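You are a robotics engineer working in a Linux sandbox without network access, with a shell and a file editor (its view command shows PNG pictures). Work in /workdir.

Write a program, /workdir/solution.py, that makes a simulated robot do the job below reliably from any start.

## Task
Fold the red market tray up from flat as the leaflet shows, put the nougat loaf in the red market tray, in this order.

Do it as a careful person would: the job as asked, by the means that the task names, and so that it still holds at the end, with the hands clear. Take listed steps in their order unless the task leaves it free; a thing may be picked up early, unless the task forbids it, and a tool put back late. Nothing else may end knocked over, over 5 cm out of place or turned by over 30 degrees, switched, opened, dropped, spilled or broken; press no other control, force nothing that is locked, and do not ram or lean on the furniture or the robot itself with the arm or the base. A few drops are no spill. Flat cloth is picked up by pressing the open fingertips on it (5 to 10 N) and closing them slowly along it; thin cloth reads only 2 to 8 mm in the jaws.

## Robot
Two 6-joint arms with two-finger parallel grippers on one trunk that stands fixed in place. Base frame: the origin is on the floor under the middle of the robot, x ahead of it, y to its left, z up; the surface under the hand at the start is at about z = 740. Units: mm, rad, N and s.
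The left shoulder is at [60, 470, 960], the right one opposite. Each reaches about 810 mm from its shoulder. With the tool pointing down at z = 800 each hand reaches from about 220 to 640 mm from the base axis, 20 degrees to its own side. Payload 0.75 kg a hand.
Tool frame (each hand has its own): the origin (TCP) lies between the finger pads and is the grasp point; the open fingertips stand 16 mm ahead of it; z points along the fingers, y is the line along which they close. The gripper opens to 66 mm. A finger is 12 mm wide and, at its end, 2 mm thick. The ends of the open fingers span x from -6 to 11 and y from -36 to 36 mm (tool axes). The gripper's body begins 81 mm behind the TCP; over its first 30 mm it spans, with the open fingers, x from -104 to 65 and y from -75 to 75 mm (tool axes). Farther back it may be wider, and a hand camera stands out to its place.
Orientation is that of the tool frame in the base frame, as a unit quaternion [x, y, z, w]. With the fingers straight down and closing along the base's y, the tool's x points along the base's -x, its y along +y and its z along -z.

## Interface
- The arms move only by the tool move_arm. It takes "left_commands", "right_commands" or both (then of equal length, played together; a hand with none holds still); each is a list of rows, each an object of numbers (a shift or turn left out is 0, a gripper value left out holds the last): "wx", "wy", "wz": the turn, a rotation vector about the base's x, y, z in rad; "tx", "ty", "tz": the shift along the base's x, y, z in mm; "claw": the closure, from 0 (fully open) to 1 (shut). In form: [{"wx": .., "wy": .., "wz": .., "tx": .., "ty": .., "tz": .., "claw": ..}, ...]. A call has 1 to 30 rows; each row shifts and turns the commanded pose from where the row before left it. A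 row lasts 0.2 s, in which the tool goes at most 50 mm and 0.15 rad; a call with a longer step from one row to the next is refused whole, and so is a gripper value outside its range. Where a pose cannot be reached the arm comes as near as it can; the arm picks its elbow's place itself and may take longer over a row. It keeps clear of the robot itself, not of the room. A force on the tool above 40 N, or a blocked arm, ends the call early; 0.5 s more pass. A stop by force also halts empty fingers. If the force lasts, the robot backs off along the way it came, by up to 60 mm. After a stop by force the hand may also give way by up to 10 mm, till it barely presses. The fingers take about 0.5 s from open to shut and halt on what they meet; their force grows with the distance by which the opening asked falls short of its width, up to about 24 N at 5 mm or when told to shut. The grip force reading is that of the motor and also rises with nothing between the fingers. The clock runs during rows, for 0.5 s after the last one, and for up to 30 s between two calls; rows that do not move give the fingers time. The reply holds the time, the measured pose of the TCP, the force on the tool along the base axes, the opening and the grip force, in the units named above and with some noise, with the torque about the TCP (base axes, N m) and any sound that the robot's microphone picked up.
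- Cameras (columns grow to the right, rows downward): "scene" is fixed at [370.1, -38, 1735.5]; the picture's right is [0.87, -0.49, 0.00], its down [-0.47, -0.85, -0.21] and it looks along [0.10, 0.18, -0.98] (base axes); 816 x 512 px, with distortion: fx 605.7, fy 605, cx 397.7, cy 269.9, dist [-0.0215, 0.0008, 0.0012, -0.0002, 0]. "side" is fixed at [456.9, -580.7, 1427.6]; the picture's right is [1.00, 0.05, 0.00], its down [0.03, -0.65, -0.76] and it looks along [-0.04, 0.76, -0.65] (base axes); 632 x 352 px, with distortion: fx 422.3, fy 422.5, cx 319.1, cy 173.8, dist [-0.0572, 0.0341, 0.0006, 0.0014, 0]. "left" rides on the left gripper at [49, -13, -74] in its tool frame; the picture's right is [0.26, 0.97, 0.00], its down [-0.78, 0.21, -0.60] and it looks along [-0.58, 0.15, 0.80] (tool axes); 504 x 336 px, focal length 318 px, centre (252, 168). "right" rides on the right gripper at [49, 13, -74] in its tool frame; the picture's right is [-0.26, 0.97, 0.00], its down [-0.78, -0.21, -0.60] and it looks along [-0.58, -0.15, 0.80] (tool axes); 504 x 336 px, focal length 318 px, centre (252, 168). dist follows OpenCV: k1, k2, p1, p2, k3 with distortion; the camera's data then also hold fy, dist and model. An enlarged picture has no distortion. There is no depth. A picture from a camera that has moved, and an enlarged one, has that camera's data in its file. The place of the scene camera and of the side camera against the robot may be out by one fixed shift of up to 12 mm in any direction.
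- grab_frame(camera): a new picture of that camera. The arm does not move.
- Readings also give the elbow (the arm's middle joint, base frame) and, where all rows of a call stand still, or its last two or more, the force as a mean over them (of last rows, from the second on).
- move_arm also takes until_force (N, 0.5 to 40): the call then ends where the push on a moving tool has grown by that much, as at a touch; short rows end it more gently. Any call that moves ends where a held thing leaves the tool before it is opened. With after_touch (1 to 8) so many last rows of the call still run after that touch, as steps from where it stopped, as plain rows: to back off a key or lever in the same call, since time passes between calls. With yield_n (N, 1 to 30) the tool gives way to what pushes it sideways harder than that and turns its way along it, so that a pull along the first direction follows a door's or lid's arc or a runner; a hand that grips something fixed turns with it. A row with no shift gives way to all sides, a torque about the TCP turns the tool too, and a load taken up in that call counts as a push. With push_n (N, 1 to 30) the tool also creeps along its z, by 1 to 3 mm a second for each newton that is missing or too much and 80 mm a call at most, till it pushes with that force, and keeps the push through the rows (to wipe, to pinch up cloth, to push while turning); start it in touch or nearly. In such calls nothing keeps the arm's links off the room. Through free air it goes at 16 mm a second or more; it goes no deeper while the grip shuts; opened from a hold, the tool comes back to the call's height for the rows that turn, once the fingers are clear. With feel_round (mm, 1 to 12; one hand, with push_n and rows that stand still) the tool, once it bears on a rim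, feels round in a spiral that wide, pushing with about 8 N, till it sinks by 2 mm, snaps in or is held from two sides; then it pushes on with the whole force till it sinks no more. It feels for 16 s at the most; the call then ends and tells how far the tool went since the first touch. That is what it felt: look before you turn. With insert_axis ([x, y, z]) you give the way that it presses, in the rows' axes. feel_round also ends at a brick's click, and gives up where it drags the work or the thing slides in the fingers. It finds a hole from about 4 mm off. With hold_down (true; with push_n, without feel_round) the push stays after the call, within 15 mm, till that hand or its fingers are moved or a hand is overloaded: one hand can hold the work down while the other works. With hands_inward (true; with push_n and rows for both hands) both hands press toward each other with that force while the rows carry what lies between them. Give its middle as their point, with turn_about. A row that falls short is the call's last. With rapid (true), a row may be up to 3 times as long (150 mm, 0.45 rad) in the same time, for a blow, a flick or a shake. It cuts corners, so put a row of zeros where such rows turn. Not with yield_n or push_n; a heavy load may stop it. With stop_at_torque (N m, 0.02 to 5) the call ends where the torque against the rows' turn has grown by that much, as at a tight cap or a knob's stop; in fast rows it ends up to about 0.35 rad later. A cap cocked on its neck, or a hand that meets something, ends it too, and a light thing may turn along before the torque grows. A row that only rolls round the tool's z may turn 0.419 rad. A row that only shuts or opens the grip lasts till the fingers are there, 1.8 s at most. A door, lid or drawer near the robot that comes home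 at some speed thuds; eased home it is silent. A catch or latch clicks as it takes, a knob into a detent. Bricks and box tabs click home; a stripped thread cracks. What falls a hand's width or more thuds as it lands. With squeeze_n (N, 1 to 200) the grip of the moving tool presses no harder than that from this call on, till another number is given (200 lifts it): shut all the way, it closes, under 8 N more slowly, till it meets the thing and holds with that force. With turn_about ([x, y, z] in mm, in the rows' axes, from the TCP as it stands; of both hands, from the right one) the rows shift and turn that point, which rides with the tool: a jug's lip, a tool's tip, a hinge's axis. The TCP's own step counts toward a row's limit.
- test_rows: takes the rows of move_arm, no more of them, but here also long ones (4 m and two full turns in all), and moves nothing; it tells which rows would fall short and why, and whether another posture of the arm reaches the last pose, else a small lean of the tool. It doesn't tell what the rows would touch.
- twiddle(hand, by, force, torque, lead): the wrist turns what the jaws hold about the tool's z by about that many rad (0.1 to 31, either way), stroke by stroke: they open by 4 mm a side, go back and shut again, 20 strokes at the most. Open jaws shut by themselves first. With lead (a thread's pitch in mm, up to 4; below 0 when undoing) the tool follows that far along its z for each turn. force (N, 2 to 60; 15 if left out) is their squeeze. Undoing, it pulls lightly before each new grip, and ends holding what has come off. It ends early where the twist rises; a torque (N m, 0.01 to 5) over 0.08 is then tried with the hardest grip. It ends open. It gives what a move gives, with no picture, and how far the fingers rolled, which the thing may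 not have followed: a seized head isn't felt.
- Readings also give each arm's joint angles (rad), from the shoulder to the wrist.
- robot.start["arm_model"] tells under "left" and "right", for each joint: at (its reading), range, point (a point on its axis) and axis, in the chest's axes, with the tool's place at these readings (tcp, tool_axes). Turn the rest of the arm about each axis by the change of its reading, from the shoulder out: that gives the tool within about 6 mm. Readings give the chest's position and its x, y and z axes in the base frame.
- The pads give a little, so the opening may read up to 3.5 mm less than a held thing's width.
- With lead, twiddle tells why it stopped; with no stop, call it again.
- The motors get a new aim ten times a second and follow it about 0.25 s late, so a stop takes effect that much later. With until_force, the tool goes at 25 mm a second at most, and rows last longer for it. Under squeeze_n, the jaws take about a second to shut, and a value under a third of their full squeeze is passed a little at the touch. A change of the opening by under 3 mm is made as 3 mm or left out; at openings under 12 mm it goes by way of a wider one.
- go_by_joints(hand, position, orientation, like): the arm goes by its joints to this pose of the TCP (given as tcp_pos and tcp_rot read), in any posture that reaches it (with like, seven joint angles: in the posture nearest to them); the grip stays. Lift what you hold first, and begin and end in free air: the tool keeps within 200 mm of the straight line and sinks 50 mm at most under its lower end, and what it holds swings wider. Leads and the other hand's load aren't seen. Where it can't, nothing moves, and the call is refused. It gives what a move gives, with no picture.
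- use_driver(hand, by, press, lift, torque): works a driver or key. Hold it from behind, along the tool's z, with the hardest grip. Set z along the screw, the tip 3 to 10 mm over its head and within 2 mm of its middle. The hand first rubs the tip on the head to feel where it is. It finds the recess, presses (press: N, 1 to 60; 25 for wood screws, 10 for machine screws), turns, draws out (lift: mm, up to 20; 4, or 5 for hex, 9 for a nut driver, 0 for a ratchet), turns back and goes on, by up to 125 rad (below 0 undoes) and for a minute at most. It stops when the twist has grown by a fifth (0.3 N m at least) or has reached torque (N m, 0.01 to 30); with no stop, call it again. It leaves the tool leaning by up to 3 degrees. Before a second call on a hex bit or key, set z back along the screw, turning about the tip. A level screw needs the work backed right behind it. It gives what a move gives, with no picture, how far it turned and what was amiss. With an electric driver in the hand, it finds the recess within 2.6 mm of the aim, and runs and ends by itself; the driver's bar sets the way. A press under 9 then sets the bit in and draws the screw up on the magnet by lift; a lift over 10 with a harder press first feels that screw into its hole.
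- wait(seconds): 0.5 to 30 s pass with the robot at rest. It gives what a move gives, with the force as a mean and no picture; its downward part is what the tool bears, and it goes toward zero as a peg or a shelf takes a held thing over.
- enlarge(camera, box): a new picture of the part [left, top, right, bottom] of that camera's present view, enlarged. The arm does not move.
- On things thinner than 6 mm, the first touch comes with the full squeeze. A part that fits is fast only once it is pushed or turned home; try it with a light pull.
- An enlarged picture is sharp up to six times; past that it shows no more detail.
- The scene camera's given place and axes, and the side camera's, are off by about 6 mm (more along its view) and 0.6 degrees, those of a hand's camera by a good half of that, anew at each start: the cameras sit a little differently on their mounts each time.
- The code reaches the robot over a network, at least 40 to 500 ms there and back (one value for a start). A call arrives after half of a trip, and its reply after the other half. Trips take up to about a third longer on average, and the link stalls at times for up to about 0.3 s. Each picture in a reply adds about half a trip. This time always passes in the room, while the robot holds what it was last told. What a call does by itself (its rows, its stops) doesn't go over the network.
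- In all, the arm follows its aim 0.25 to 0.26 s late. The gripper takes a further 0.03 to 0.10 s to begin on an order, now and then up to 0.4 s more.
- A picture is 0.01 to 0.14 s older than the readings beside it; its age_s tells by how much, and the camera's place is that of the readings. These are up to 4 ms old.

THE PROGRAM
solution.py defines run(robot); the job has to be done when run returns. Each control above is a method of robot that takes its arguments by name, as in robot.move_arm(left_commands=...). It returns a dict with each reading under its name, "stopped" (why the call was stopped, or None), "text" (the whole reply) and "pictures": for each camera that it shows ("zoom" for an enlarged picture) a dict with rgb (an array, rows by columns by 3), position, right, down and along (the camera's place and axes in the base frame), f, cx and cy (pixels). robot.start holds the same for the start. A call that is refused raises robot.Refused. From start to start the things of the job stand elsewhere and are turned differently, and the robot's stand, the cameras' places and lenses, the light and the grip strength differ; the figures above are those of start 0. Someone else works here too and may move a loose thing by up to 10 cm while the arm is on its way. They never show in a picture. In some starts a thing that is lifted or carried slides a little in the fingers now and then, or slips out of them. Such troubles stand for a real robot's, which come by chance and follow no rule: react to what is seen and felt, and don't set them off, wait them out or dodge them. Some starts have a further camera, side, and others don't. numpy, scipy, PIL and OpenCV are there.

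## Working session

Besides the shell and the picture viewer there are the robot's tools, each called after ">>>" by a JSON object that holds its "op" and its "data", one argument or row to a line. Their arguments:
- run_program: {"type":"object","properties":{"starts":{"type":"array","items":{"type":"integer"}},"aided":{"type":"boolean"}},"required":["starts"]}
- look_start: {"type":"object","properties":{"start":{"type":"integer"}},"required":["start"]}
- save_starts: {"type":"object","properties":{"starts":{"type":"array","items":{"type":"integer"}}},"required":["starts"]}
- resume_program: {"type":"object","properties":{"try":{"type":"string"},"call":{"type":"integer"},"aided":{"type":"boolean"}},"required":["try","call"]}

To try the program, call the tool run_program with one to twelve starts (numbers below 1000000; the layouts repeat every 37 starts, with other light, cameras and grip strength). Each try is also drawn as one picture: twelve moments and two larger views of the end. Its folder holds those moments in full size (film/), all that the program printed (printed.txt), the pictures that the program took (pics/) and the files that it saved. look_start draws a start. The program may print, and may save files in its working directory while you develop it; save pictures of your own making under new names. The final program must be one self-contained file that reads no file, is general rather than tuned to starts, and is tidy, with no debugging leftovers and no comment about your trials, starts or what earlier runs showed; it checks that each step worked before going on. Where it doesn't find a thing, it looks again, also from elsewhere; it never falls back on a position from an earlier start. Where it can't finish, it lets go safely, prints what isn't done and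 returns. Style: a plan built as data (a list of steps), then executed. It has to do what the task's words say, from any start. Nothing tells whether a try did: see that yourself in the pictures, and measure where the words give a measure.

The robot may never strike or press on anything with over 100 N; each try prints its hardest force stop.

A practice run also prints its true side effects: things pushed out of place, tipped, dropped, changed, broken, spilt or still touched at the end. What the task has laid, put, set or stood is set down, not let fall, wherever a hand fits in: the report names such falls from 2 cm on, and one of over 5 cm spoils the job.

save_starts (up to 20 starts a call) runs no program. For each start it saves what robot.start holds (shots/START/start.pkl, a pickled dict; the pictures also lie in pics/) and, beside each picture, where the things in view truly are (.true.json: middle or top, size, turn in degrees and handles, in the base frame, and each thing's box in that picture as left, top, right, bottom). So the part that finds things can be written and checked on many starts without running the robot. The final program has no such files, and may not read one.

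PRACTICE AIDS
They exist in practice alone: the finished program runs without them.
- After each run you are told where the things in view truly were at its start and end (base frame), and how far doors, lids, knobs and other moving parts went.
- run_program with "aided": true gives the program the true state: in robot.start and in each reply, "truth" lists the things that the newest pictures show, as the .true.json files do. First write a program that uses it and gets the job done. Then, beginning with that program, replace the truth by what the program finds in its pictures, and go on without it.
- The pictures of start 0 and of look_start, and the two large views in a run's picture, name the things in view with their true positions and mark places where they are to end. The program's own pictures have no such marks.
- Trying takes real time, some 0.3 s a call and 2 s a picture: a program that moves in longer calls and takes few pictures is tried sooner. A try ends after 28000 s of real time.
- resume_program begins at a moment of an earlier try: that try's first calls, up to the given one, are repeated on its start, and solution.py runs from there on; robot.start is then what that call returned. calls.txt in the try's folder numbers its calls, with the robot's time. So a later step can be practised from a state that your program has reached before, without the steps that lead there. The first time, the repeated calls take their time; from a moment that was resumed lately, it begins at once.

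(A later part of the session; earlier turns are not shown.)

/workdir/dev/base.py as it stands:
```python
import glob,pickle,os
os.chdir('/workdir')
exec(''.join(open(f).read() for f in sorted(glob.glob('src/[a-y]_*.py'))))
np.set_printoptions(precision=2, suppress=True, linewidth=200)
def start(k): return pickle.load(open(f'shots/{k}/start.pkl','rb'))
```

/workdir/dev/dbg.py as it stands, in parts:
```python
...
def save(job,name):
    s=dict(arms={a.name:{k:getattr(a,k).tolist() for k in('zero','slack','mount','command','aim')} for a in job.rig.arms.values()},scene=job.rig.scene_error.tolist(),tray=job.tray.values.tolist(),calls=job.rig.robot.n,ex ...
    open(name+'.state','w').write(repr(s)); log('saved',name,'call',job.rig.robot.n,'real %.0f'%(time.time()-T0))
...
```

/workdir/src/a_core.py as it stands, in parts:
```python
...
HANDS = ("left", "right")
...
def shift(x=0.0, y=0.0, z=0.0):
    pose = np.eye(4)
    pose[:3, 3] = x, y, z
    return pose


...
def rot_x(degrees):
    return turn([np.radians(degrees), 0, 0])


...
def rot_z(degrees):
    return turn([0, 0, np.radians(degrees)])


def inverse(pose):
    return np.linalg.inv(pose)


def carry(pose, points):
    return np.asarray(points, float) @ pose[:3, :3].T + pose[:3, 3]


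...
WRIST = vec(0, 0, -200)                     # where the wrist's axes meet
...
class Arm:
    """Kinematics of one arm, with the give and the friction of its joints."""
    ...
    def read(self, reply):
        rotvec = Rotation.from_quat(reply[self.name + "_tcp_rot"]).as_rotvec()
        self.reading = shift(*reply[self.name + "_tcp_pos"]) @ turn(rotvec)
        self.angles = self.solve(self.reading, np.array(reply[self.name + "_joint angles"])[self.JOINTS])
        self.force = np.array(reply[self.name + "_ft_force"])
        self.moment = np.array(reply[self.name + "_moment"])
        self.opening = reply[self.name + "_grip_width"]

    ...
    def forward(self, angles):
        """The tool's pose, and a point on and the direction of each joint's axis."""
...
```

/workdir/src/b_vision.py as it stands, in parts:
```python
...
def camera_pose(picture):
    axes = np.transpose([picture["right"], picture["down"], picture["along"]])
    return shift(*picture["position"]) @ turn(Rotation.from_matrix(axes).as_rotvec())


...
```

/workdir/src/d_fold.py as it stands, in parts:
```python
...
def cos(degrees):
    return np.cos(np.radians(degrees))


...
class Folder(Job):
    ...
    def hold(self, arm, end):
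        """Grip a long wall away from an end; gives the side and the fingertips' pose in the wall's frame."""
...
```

View /workdir/dev/a.png

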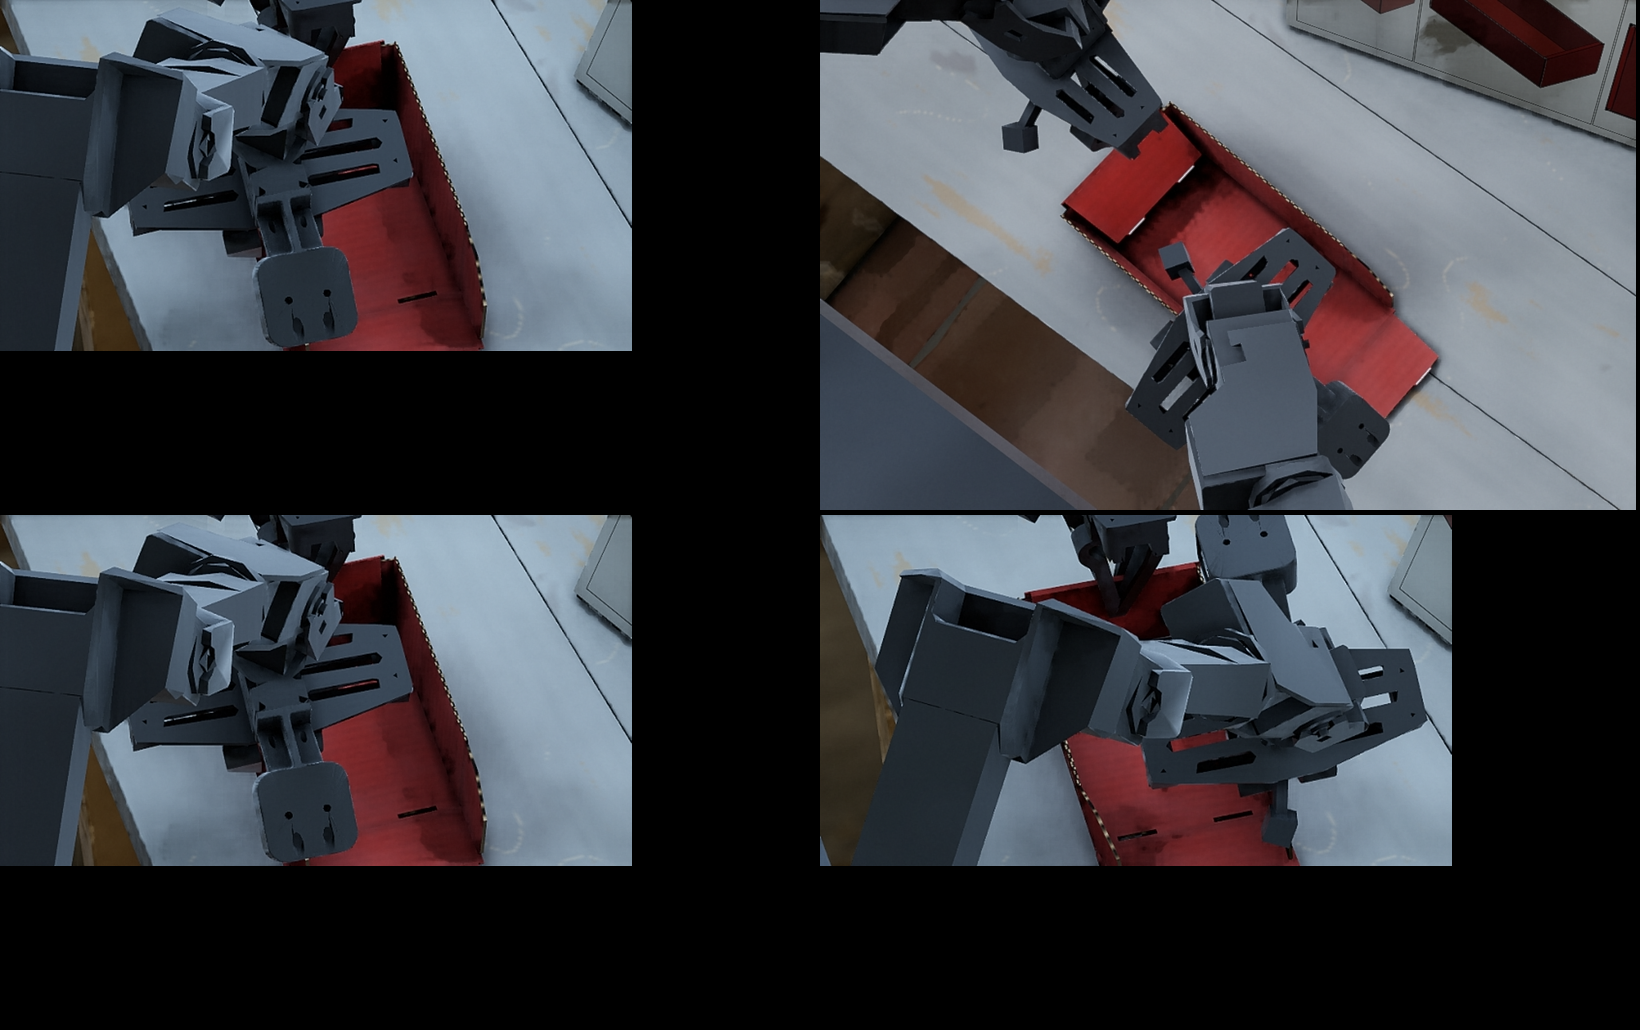

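```bash
cd /workdir
cat > dev/v1.py <<'E'
exec(open('/workdir/dev/base.py').read())
import json
from PIL import Image
def tr(k): return {t['name']:t for t in json.load(open(f'shots/{k}/pics/000_scene.true.json'))['things']}
ims=[];l=[]
for k in range(37):
    s=start(k); c=s['pictures']['scene']; T=tr(k); lo=T.get('nougat loaf')
    print(k,np.round(c['position']).astype(int),round(c['f']),np.round(c['dist'][:2],2),T['red market tray']['foot_top_z'][0],lo and (lo['centre'][:2],lo['yaw']),sep=' ',end=' | ' if k%2==0 else '\n')
    if lo:
        b=lo['box']; u,v=(b[0]+b[2])//2,(b[1]+b[3])//2
        l.append(np.array(Image.fromarray(c['rgb']).crop((u-60,v-60,u+60,v+60)).resize((200,200),Image.BICUBIC)))
while len(l)%9: l.append(l[0]*0)
Image.fromarray(np.vstack([np.hstack(l[i:i+9]) for i in range(0,len(l),9)])).save('dev/a.png')
# leaflet rectified for several tilts
rows=[]
for k in (19,34,14,10):
    c=start(k)['pictures']['scene']; t=tr(k)['leaflet']; P=shift(*t['centre'][:2],740)@rot_z(t['yaw'])@shift(0,-96.5,0); r=[]
    for tilt in (15,22,29):
        A,B=np.meshgrid(np.arange(-230,230,1.),np.arange(330,-40,-1.)); W=carry(P@rot_x(90-tilt),np.stack([A,B,A*0],-1))
        L=carry(inverse(camera_pose(c)),W).reshape(-1,3); px=cv2.projectPoints(L,np.zeros(3),np.zeros(3),np.array([[c['f'],0,c['cx']],[0,c['fy'],c['cy']],[0,0,1.]]),np.array(c['dist']))[0].reshape(*A.shape,2).astype('f4')
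        im=cv2.remap(np.ascontiguousarray(c['rgb']),px[...,0],px[...,1],1); cv2.rectangle(im,(20,330),(440,330-int(265/cos(tilt))),(0,255,0),1); r.append(im)
    rows.append(np.hstack(r))
Image.fromarray(np.vstack(rows)).save('dev/b.png')
E
python3 dev/v1.py
```

```text
0 [ 370  -38 1736] 606 [-0.02  0.  ] 740.0 ([447.0, -132.0], -13.0) | 1 [ 291 -236 1671] 524 [-0.02  0.  ] 740.0 ([489.0, -341.0], -178.0)
2 [ 363 -254 1713] 489 [-0.02  0.  ] 740.0 ([441.0, -196.0], 140.0) | 3 [ 128   -8 1690] 656 [-0.02  0.  ] 740.0 ([435.0, -216.0], -169.0)
4 [ 316  -60 1715] 633 [-0.02  0.  ] 740.0 ([416.0, -117.0], -87.0) | 5 [ -26 -260 1991] 703 [-0.02  0.  ] 740.0 ([466.0, -218.0], 158.0)
6 [ 116  -73 1638] 595 [-0.02  0.  ] 740.0 ([451.0, -222.0], -77.0) | 7 [  97  158 1621] 703 [-0.02  0.  ] 740.0 ([441.0, -232.0], -27.0)
8 [ 470   22 1927] 703 [-0.02  0.  ] 740.0 ([417.0, -96.0], -137.0) | 9 [ 168   -1 1638] 655 [-0.02  0.  ] 740.0 ([545.0, -157.0], -141.0)
10 [   6  -86 2016] 703 [-0.02  0.  ] 740.0 ([425.0, -168.0], -6.0) | 11 [ 147    8 1619] 546 [-0.02  0.  ] 740.0 ([406.0, -44.0], -112.0)Traceback (most recent call last):
  File "/workdir/dev/v1.py", line 10, in <module>
    b=lo['box']; u,v=(b[0]+b[2])//2,(b[1]+b[3])//2
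      ~~^^^^^^^
KeyError: 'box'
```

View /workdir/dev/a.png

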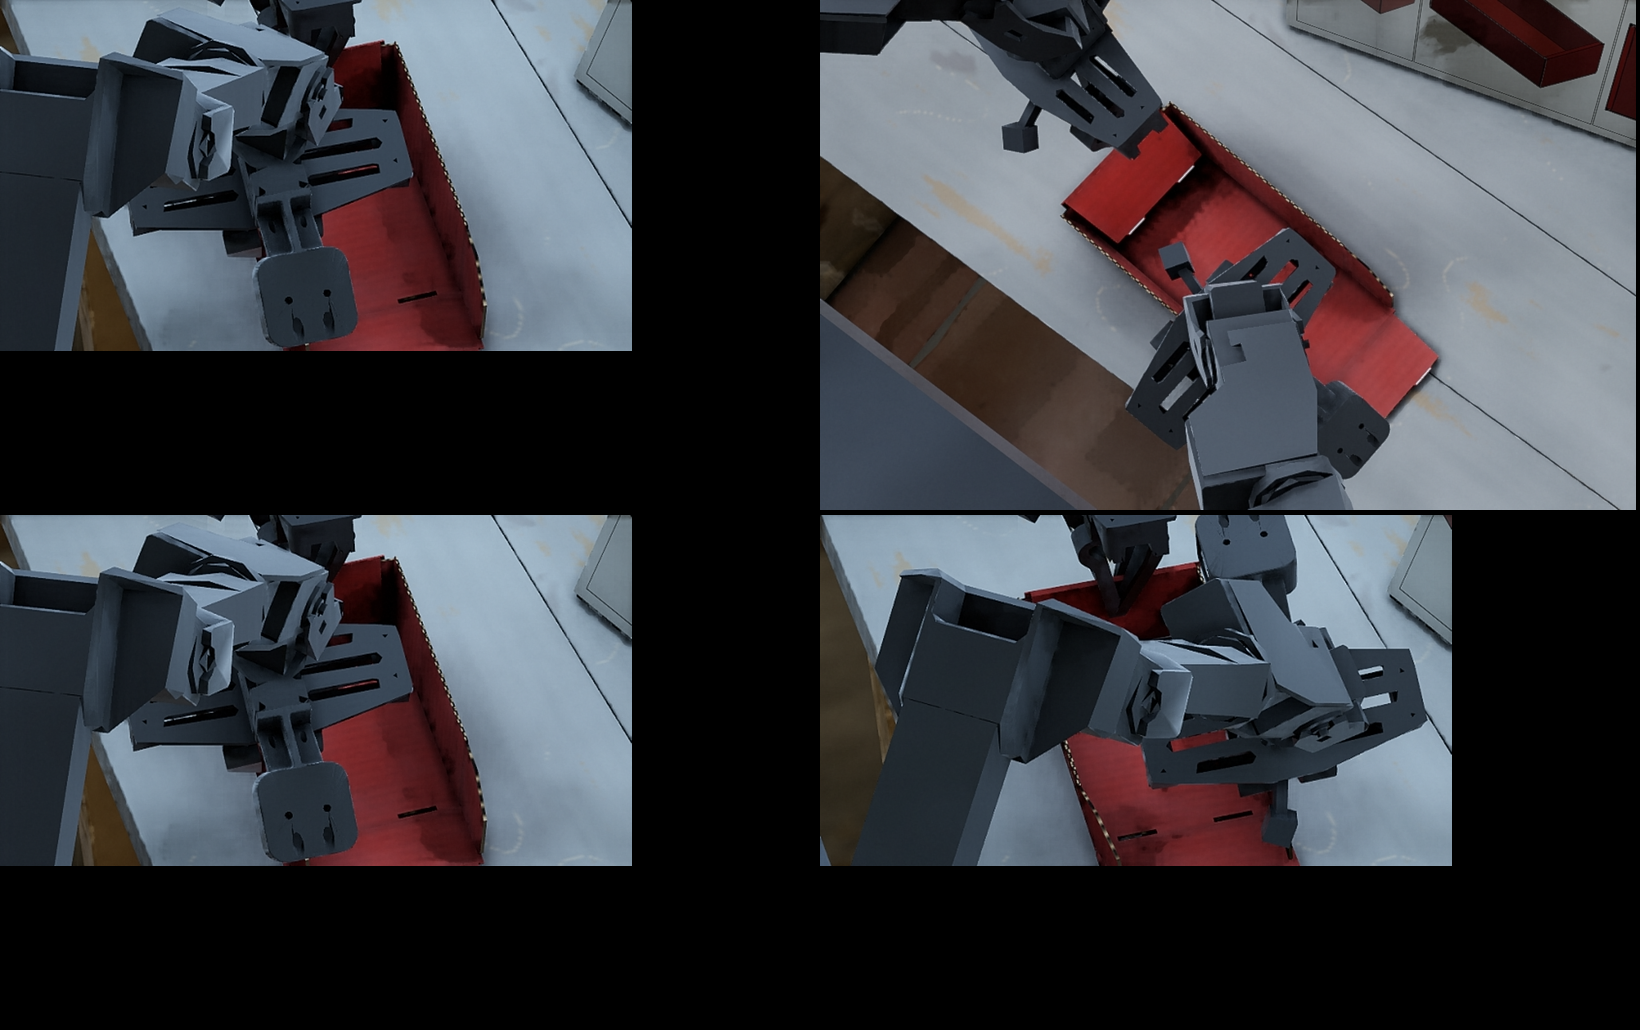

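View /workdir/dev/b.png

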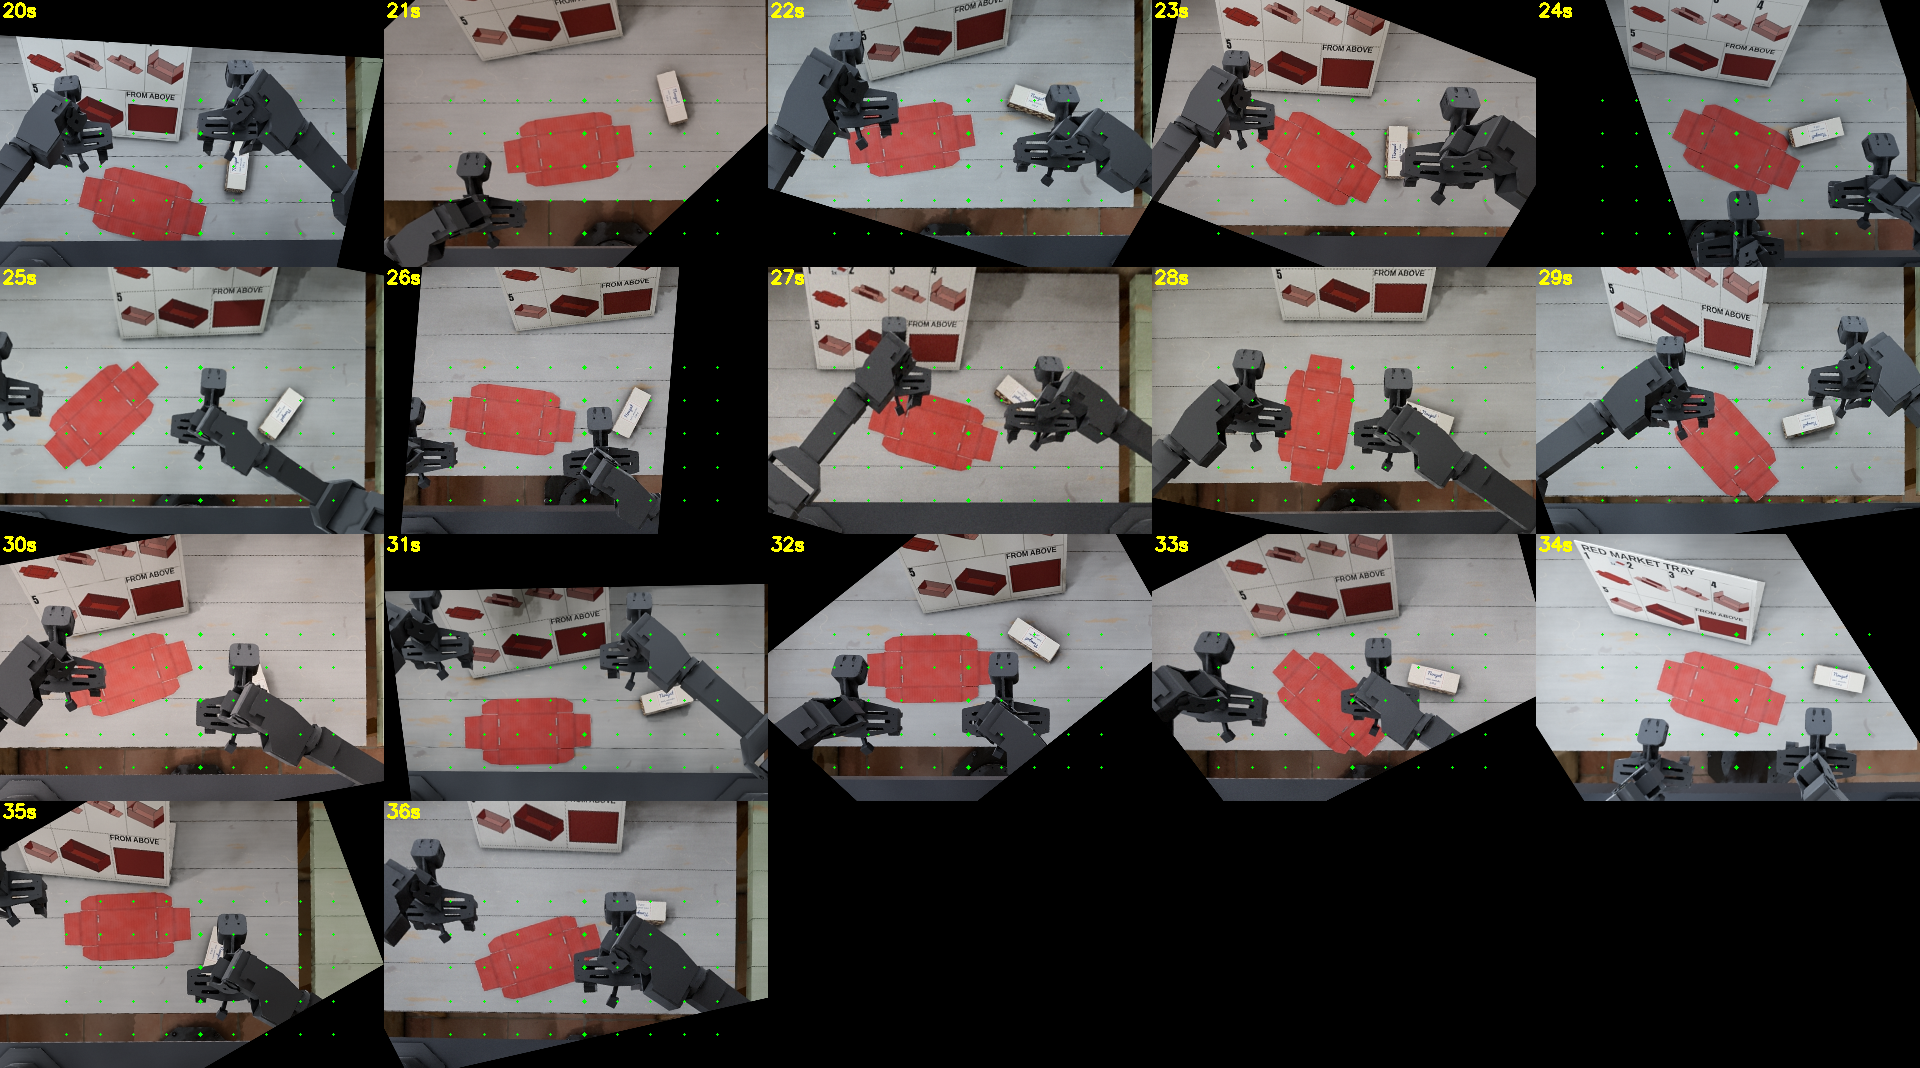

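```bash
cd /workdir && sed -i "s/    if lo:$/    if lo and 'box' in lo:/" dev/v1.py && python3 dev/v1.py | tail -n +7 && python3 -c "
from PIL import Image
a=Image.open('/workdir/dev/b.png'); a.resize((a.width*2//3,a.height*2//3)).save('/workdir/dev/b.png')"
```

```text
12 [ 278 -108 1680] 588 [-0.02  0.  ] 740.0 ([464.0, -132.0], -154.0) | 13 [ 290   42 1725] 511 [-0.02  0.  ] 740.0 ([417.0, -118.0], -123.0)
14 [  49  -58 1993] 703 [-0.02  0.  ] 740.0 ([412.0, -231.0], 118.0) | 15 [ 257   29 1711] 554 [-0.02  0.  ] 740.0 ([488.0, -121.0], -82.0)
16 [ 212   78 1663] 654 [-0.02  0.  ] 740.0 ([465.0, -109.0], 34.0) | 17 [  91  -84 2034] 703 [-0.02  0.  ] 740.0 ([440.0, -203.0], -6.0)
18 [ 166  -97 1635] 558 [-0.02  0.  ] 740.0 ([422.0, -140.0], -167.0) | 19 [ 764  -72 2022] 703 [-0.02  0.  ] 740.0 ([440.0, -218.0], 73.0)
20 [  43  163 1705] 703 [-0.02  0.  ] 740.0 ([408.0, -107.0], -6.0) | 21 [ 267 -272 1872] 680 [-0.02  0.  ] 740.0 ([606.0, -270.0], -165.0)
22 [ 209  150 1631] 610 [-0.02  0.  ] 740.0 ([566.0, -189.0], -109.0) | 23 [ 157  165 1659] 703 [-0.02  0.  ] 740.0 ([424.0, -120.0], -1.0)
24 [ 447  162 1722] 703 [-0.02  0.  ] 740.0 ([517.0, -221.0], 104.0) | 25 [ 245   69 1752] 614 [-0.02  0.  ] 740.0 ([445.0, -241.0], 144.0)
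26 [ 447  -12 1741] 679 [-0.02  0.  ] 740.0 ([450.0, -135.0], -28.0) | 27 [ -65  242 1996] 703 [-0.02  0.  ] 740.0 ([494.0, -146.0], 50.0)
28 [ 253  -24 1671] 545 [-0.02  0.  ] 740.0 ([440.0, -219.0], -110.0) | 29 [  96  -45 1718] 646 [-0.02  0.  ] 740.0 ([421.0, -206.0], 105.0)
30 [ 193   18 1710] 637 [-0.02  0.  ] 740.0 ([420.0, -169.0], 17.0) | 31 [ 135  -29 1692] 676 [-0.02  0.  ] 740.0 ([395.0, -249.0], -75.0)
32 [ 304 -180 1654] 695 [-0.02  0.  ] 740.0 ([567.0, -191.0], 57.0) | 33 [ 202 -152 1669] 698 [-0.02  0.  ] 740.0 ([466.0, -238.0], -103.0)
34 [ 604 -127 1761] 593 [-0.02  0.  ] 740.0 ([479.0, -307.0], -102.0) | 35 [ 215   42 1697] 614 [-0.02  0.  ] 740.0 ([432.0, -51.0], 165.0)
36 [ 161  -25 1664] 617 [-0.02  0.  ] 740.0 ([554.0, -160.0], 88.0) | 
```

View /workdir/dev/a.png

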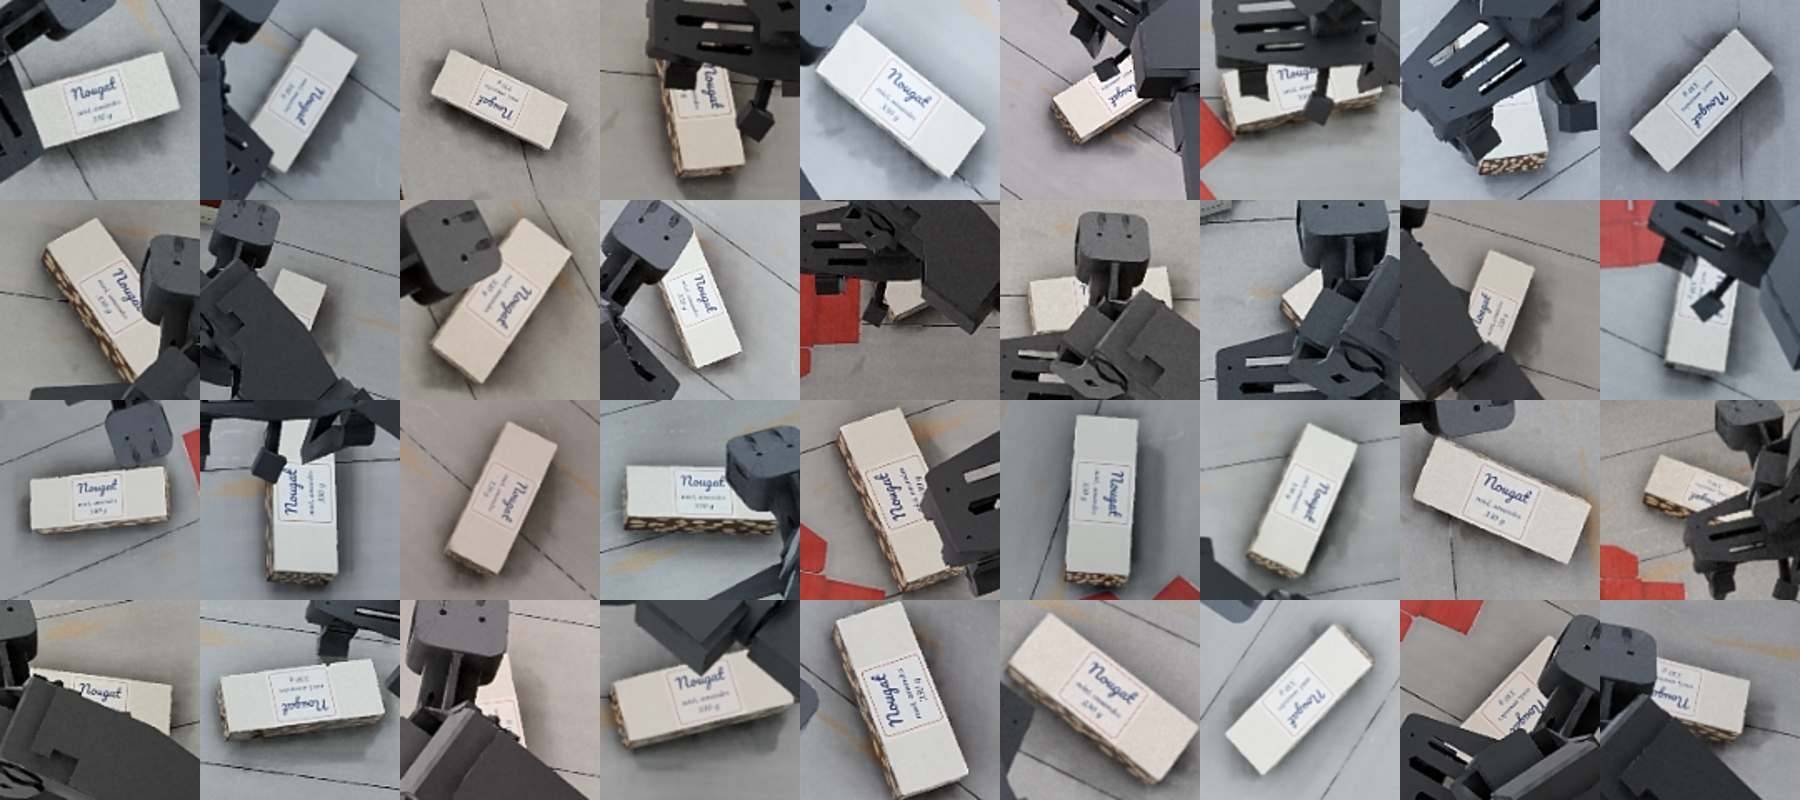

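View /workdir/dev/b.png

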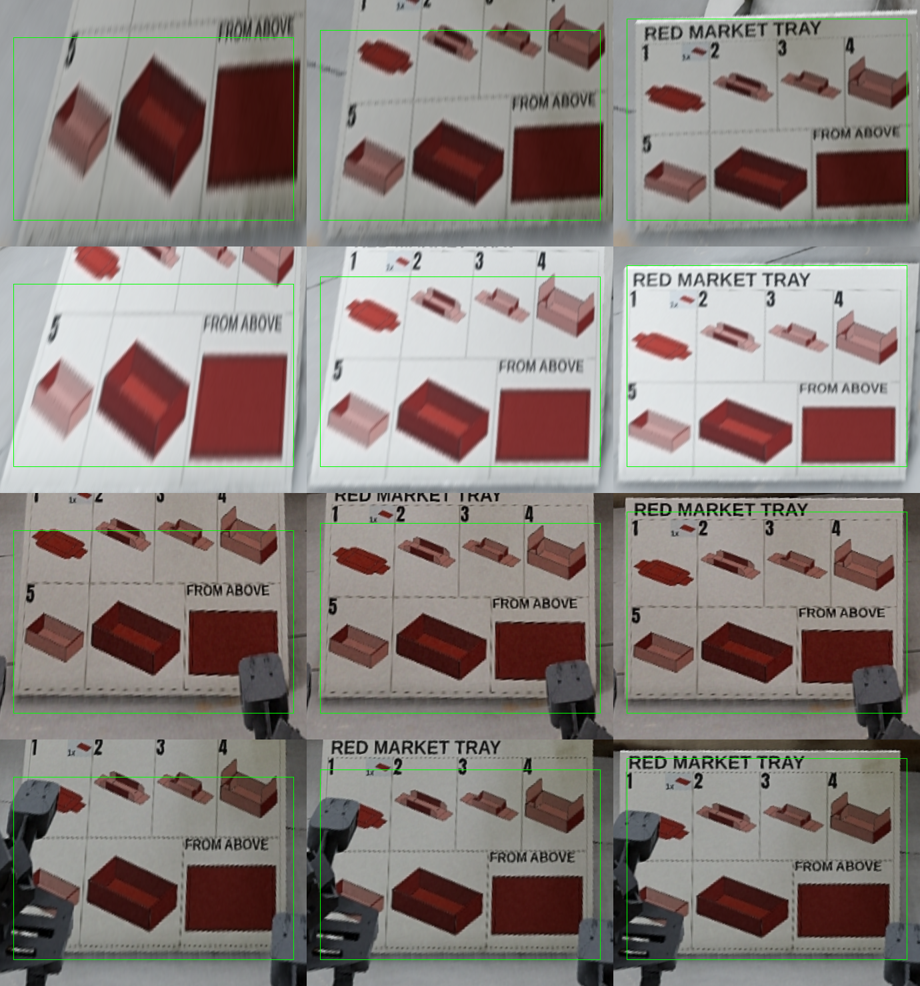

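```bash
cd /workdir && nproc
cp -r src dev/src_old && python3 - <<'E'
exec(open('/workdir/dev/base.py').read())
for k in (0,1,19):
  for n in HANDS:
    a=Arm(n,start(k)); t,p,ax=a.forward(np.zeros(6)); 
    if k==0: print(t,p,ax,np.degrees(a.limits))
    print(k,n,p[1],p[2]-p[1],carry(t,WRIST)-p[2],p[4]-p[2])
E
grep -h "lift\|look\|bend\|pinch\|tilted\|shut" runs/034_start1/log.txt runs/030_start1/log.txt | sed 's/ q \[.*want \[[^]]*\]//' | cut -c1-150
```

```text
2
[[   1.      0.     -0.    119.33]
 [  -0.      1.      0.    470.08]
 [   0.     -0.      1.   1759.67]
 [   0.      0.      0.      1.  ]] [[  60.    470.    912.  ]
 [  60.    470.    960.  ]
 [ 119.52  470.01 1259.97]
 [ 119.53  470.05 1460.02]
 [ 119.49  470.02 1559.95]
 [ 119.44  469.97 1664.66]] [[ 0.  0. -1.]
 [-0.  1.  0.]
 [-0.  1. -0.]
 [-0. -0. -1.]
 [-0.  1. -0.]
 [ 0. -0. -1.]] [[-175.  175.]
 [-104.   70.]
 [   2.  178.]
 [-175.  175.]
 [-105.  126.]
 [-175.  175.]]
0 left [ 60. 470. 960.] [ 59.52   0.01 299.97] [ -0.02   0.06 299.71] [ -0.03   0.02 299.99]
[[   1.     -0.     -0.    119.43]
 [   0.      1.     -0.   -469.97]
 [   0.      0.      1.   1759.8 ]
 [   0.      0.      0.      1.  ]] [[  60.   -470.    911.9 ]
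 [  60.   -470.    960.  ]
 [ 119.54 -470.02 1260.01]
 [ 119.6  -470.   1460.06]
 [ 119.54 -470.   1559.97]
 [ 119.46 -470.   1664.79]] [[ 0.  0.  1.]
 [ 0.  1.  0.]
 [ 0.  1.  0.]
 [ 0. -0.  1.]
 [ 0.  1. -0.]
 [ 0.  0.  1.]] [[-175.  175.]
 [-104.   70.]
 [   2.  178.]
 [-175.  175.]
 [-105.  126.]
 [-175.  175.]]
0 right [  60. -470.  960.] [ 59.54  -0.02 300.01] [  0.03   0.05 299.79] [ -0.     0.02 299.96]
1 left [ 60. 470. 960.] [ 59.54   0.01 300.01] [  0.05  -0.04 299.72] [  0.02  -0.01 299.99]
1 right [  60. -470.  960.] [ 59.54   0.   299.99] [  0.    -0.05 299.81] [ -0.07   0.03 300.  ]
19 left [ 60. 470. 960.] [ 59.52  -0.02 300.03] [  0.06   0.1  299.68] [ -0.01   0.01 299.96]
19 right [  60. -470.  960.] [ 59.56  -0.03 299.98] [  0.13   0.01 299.77] [ -0.     0.02 300.03]
look @396,187/95 w-=70 e+-=12
bend 0.65 10.03 | @396,187/95 w-=70 e+-=12
shut 0.8 [ 2.   1.2 -0.3] | @403,187/95 w-=75 e+-=12
look @402,189/95 w-=77 e+-=10
look @349,199/-67 w-=76 e+-=10
pinch 0.76 | @349,199/-67 w-=76 e+-=10
pinched 0.9 63.6 | @350,199/-67 w-=76 e+-=10
tilted 54.5 | @357,197/-64 e-+=52 w-=76 e+-=10
look @371,193/-63 e-+=23 w-=75 e+-=10
lift 1.97 | @371,193/-63 e-+=23 w-=75 e+-=10
shut 2.9 [-3.4 -8.8 -4.4] | @373,190/-63 e-+=39 w-=75 e+-=10
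lifted 0.8 | @422,188/-38 w+=49 e-+=18 w-=75 e+-=10 o-=2 tilt4
look @399,184/-50 w+=24 e-+=24 w-=75 e+-=10
bend 0.43 22.04 | @399,184/-50 w+=24 e-+=24 w-=75 e+-=10
shut 7.6 [-0.5 -4.2 -3.2] | @398,183/-50 w+=31 e-+=24 w-=75 e+-=10
look @409,185/-49 w+=73 e-+=7 w-=64 e+-=10
bend 0.28 10.01 | @409,185/-49 w+=73 e-+=7 w-=64 e+-=10
shut 0.8 [ 2.7 -1.1  0.9] | @409,187/-49 w+=75 e-+=7 w-=64 e+-=10
look @410,187/-49 w+=75 e-+=5 w-=62 e+-=10
bend 0.28 10.0 | @410,187/-49 w+=75 e-+=5 w-=62 e+-=10
shut 0.8 [-0.5 -0.8 -1.7] | @411,187/-49 w+=74 e-+=5 w-=62 e+-=10
look @414,188/-50 w+=75 e-+=5 w-=62 e+-=10
look @361,127/-91 w+=74 e-+=5 w-=62 e+-=11
look @391,189/93 
pinch 0.76 | @391,189/93 
pinched 1.25 64.3 | @391,189/93 
tilted 57.0 | @391,189/93 e+-=56
look @392,188/93 e+-=24
lift 0.98 | @392,188/93 e+-=24
shut 1.8 [-1.2 11.1 -1.7] | @391,185/92 e+-=42 tilt1
lifted 0.8 | @396,185/93 w-=61 e+-=44 tilt1
look @395,182/96 w-=29 e+-=24
bend 1.06 18.7 | @395,182/96 w-=29 e+-=24
shut 2.5 [ 0.6  7.8 -6.4] | @399,181/95 w-=45 e+-=24
look @398,181/96 w-=51 e+-=24
bend 0.64 10.85 | @398,181/96 w-=51 e+-=24
shut 0.8 [-4.2 -2.5 -4.9] | @411,180/95 w-=74 e+-=24
look @396,184/96 w-=67 e+-=13
bend 0.65 10.1 | @396,184/96 w-=67 e+-=13
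shut 0.8 [-2.6 -1.5 -3.4] | @402,184/95 w-=74 e+-=13
look @396,187/95 w-=70 e+-=12
```

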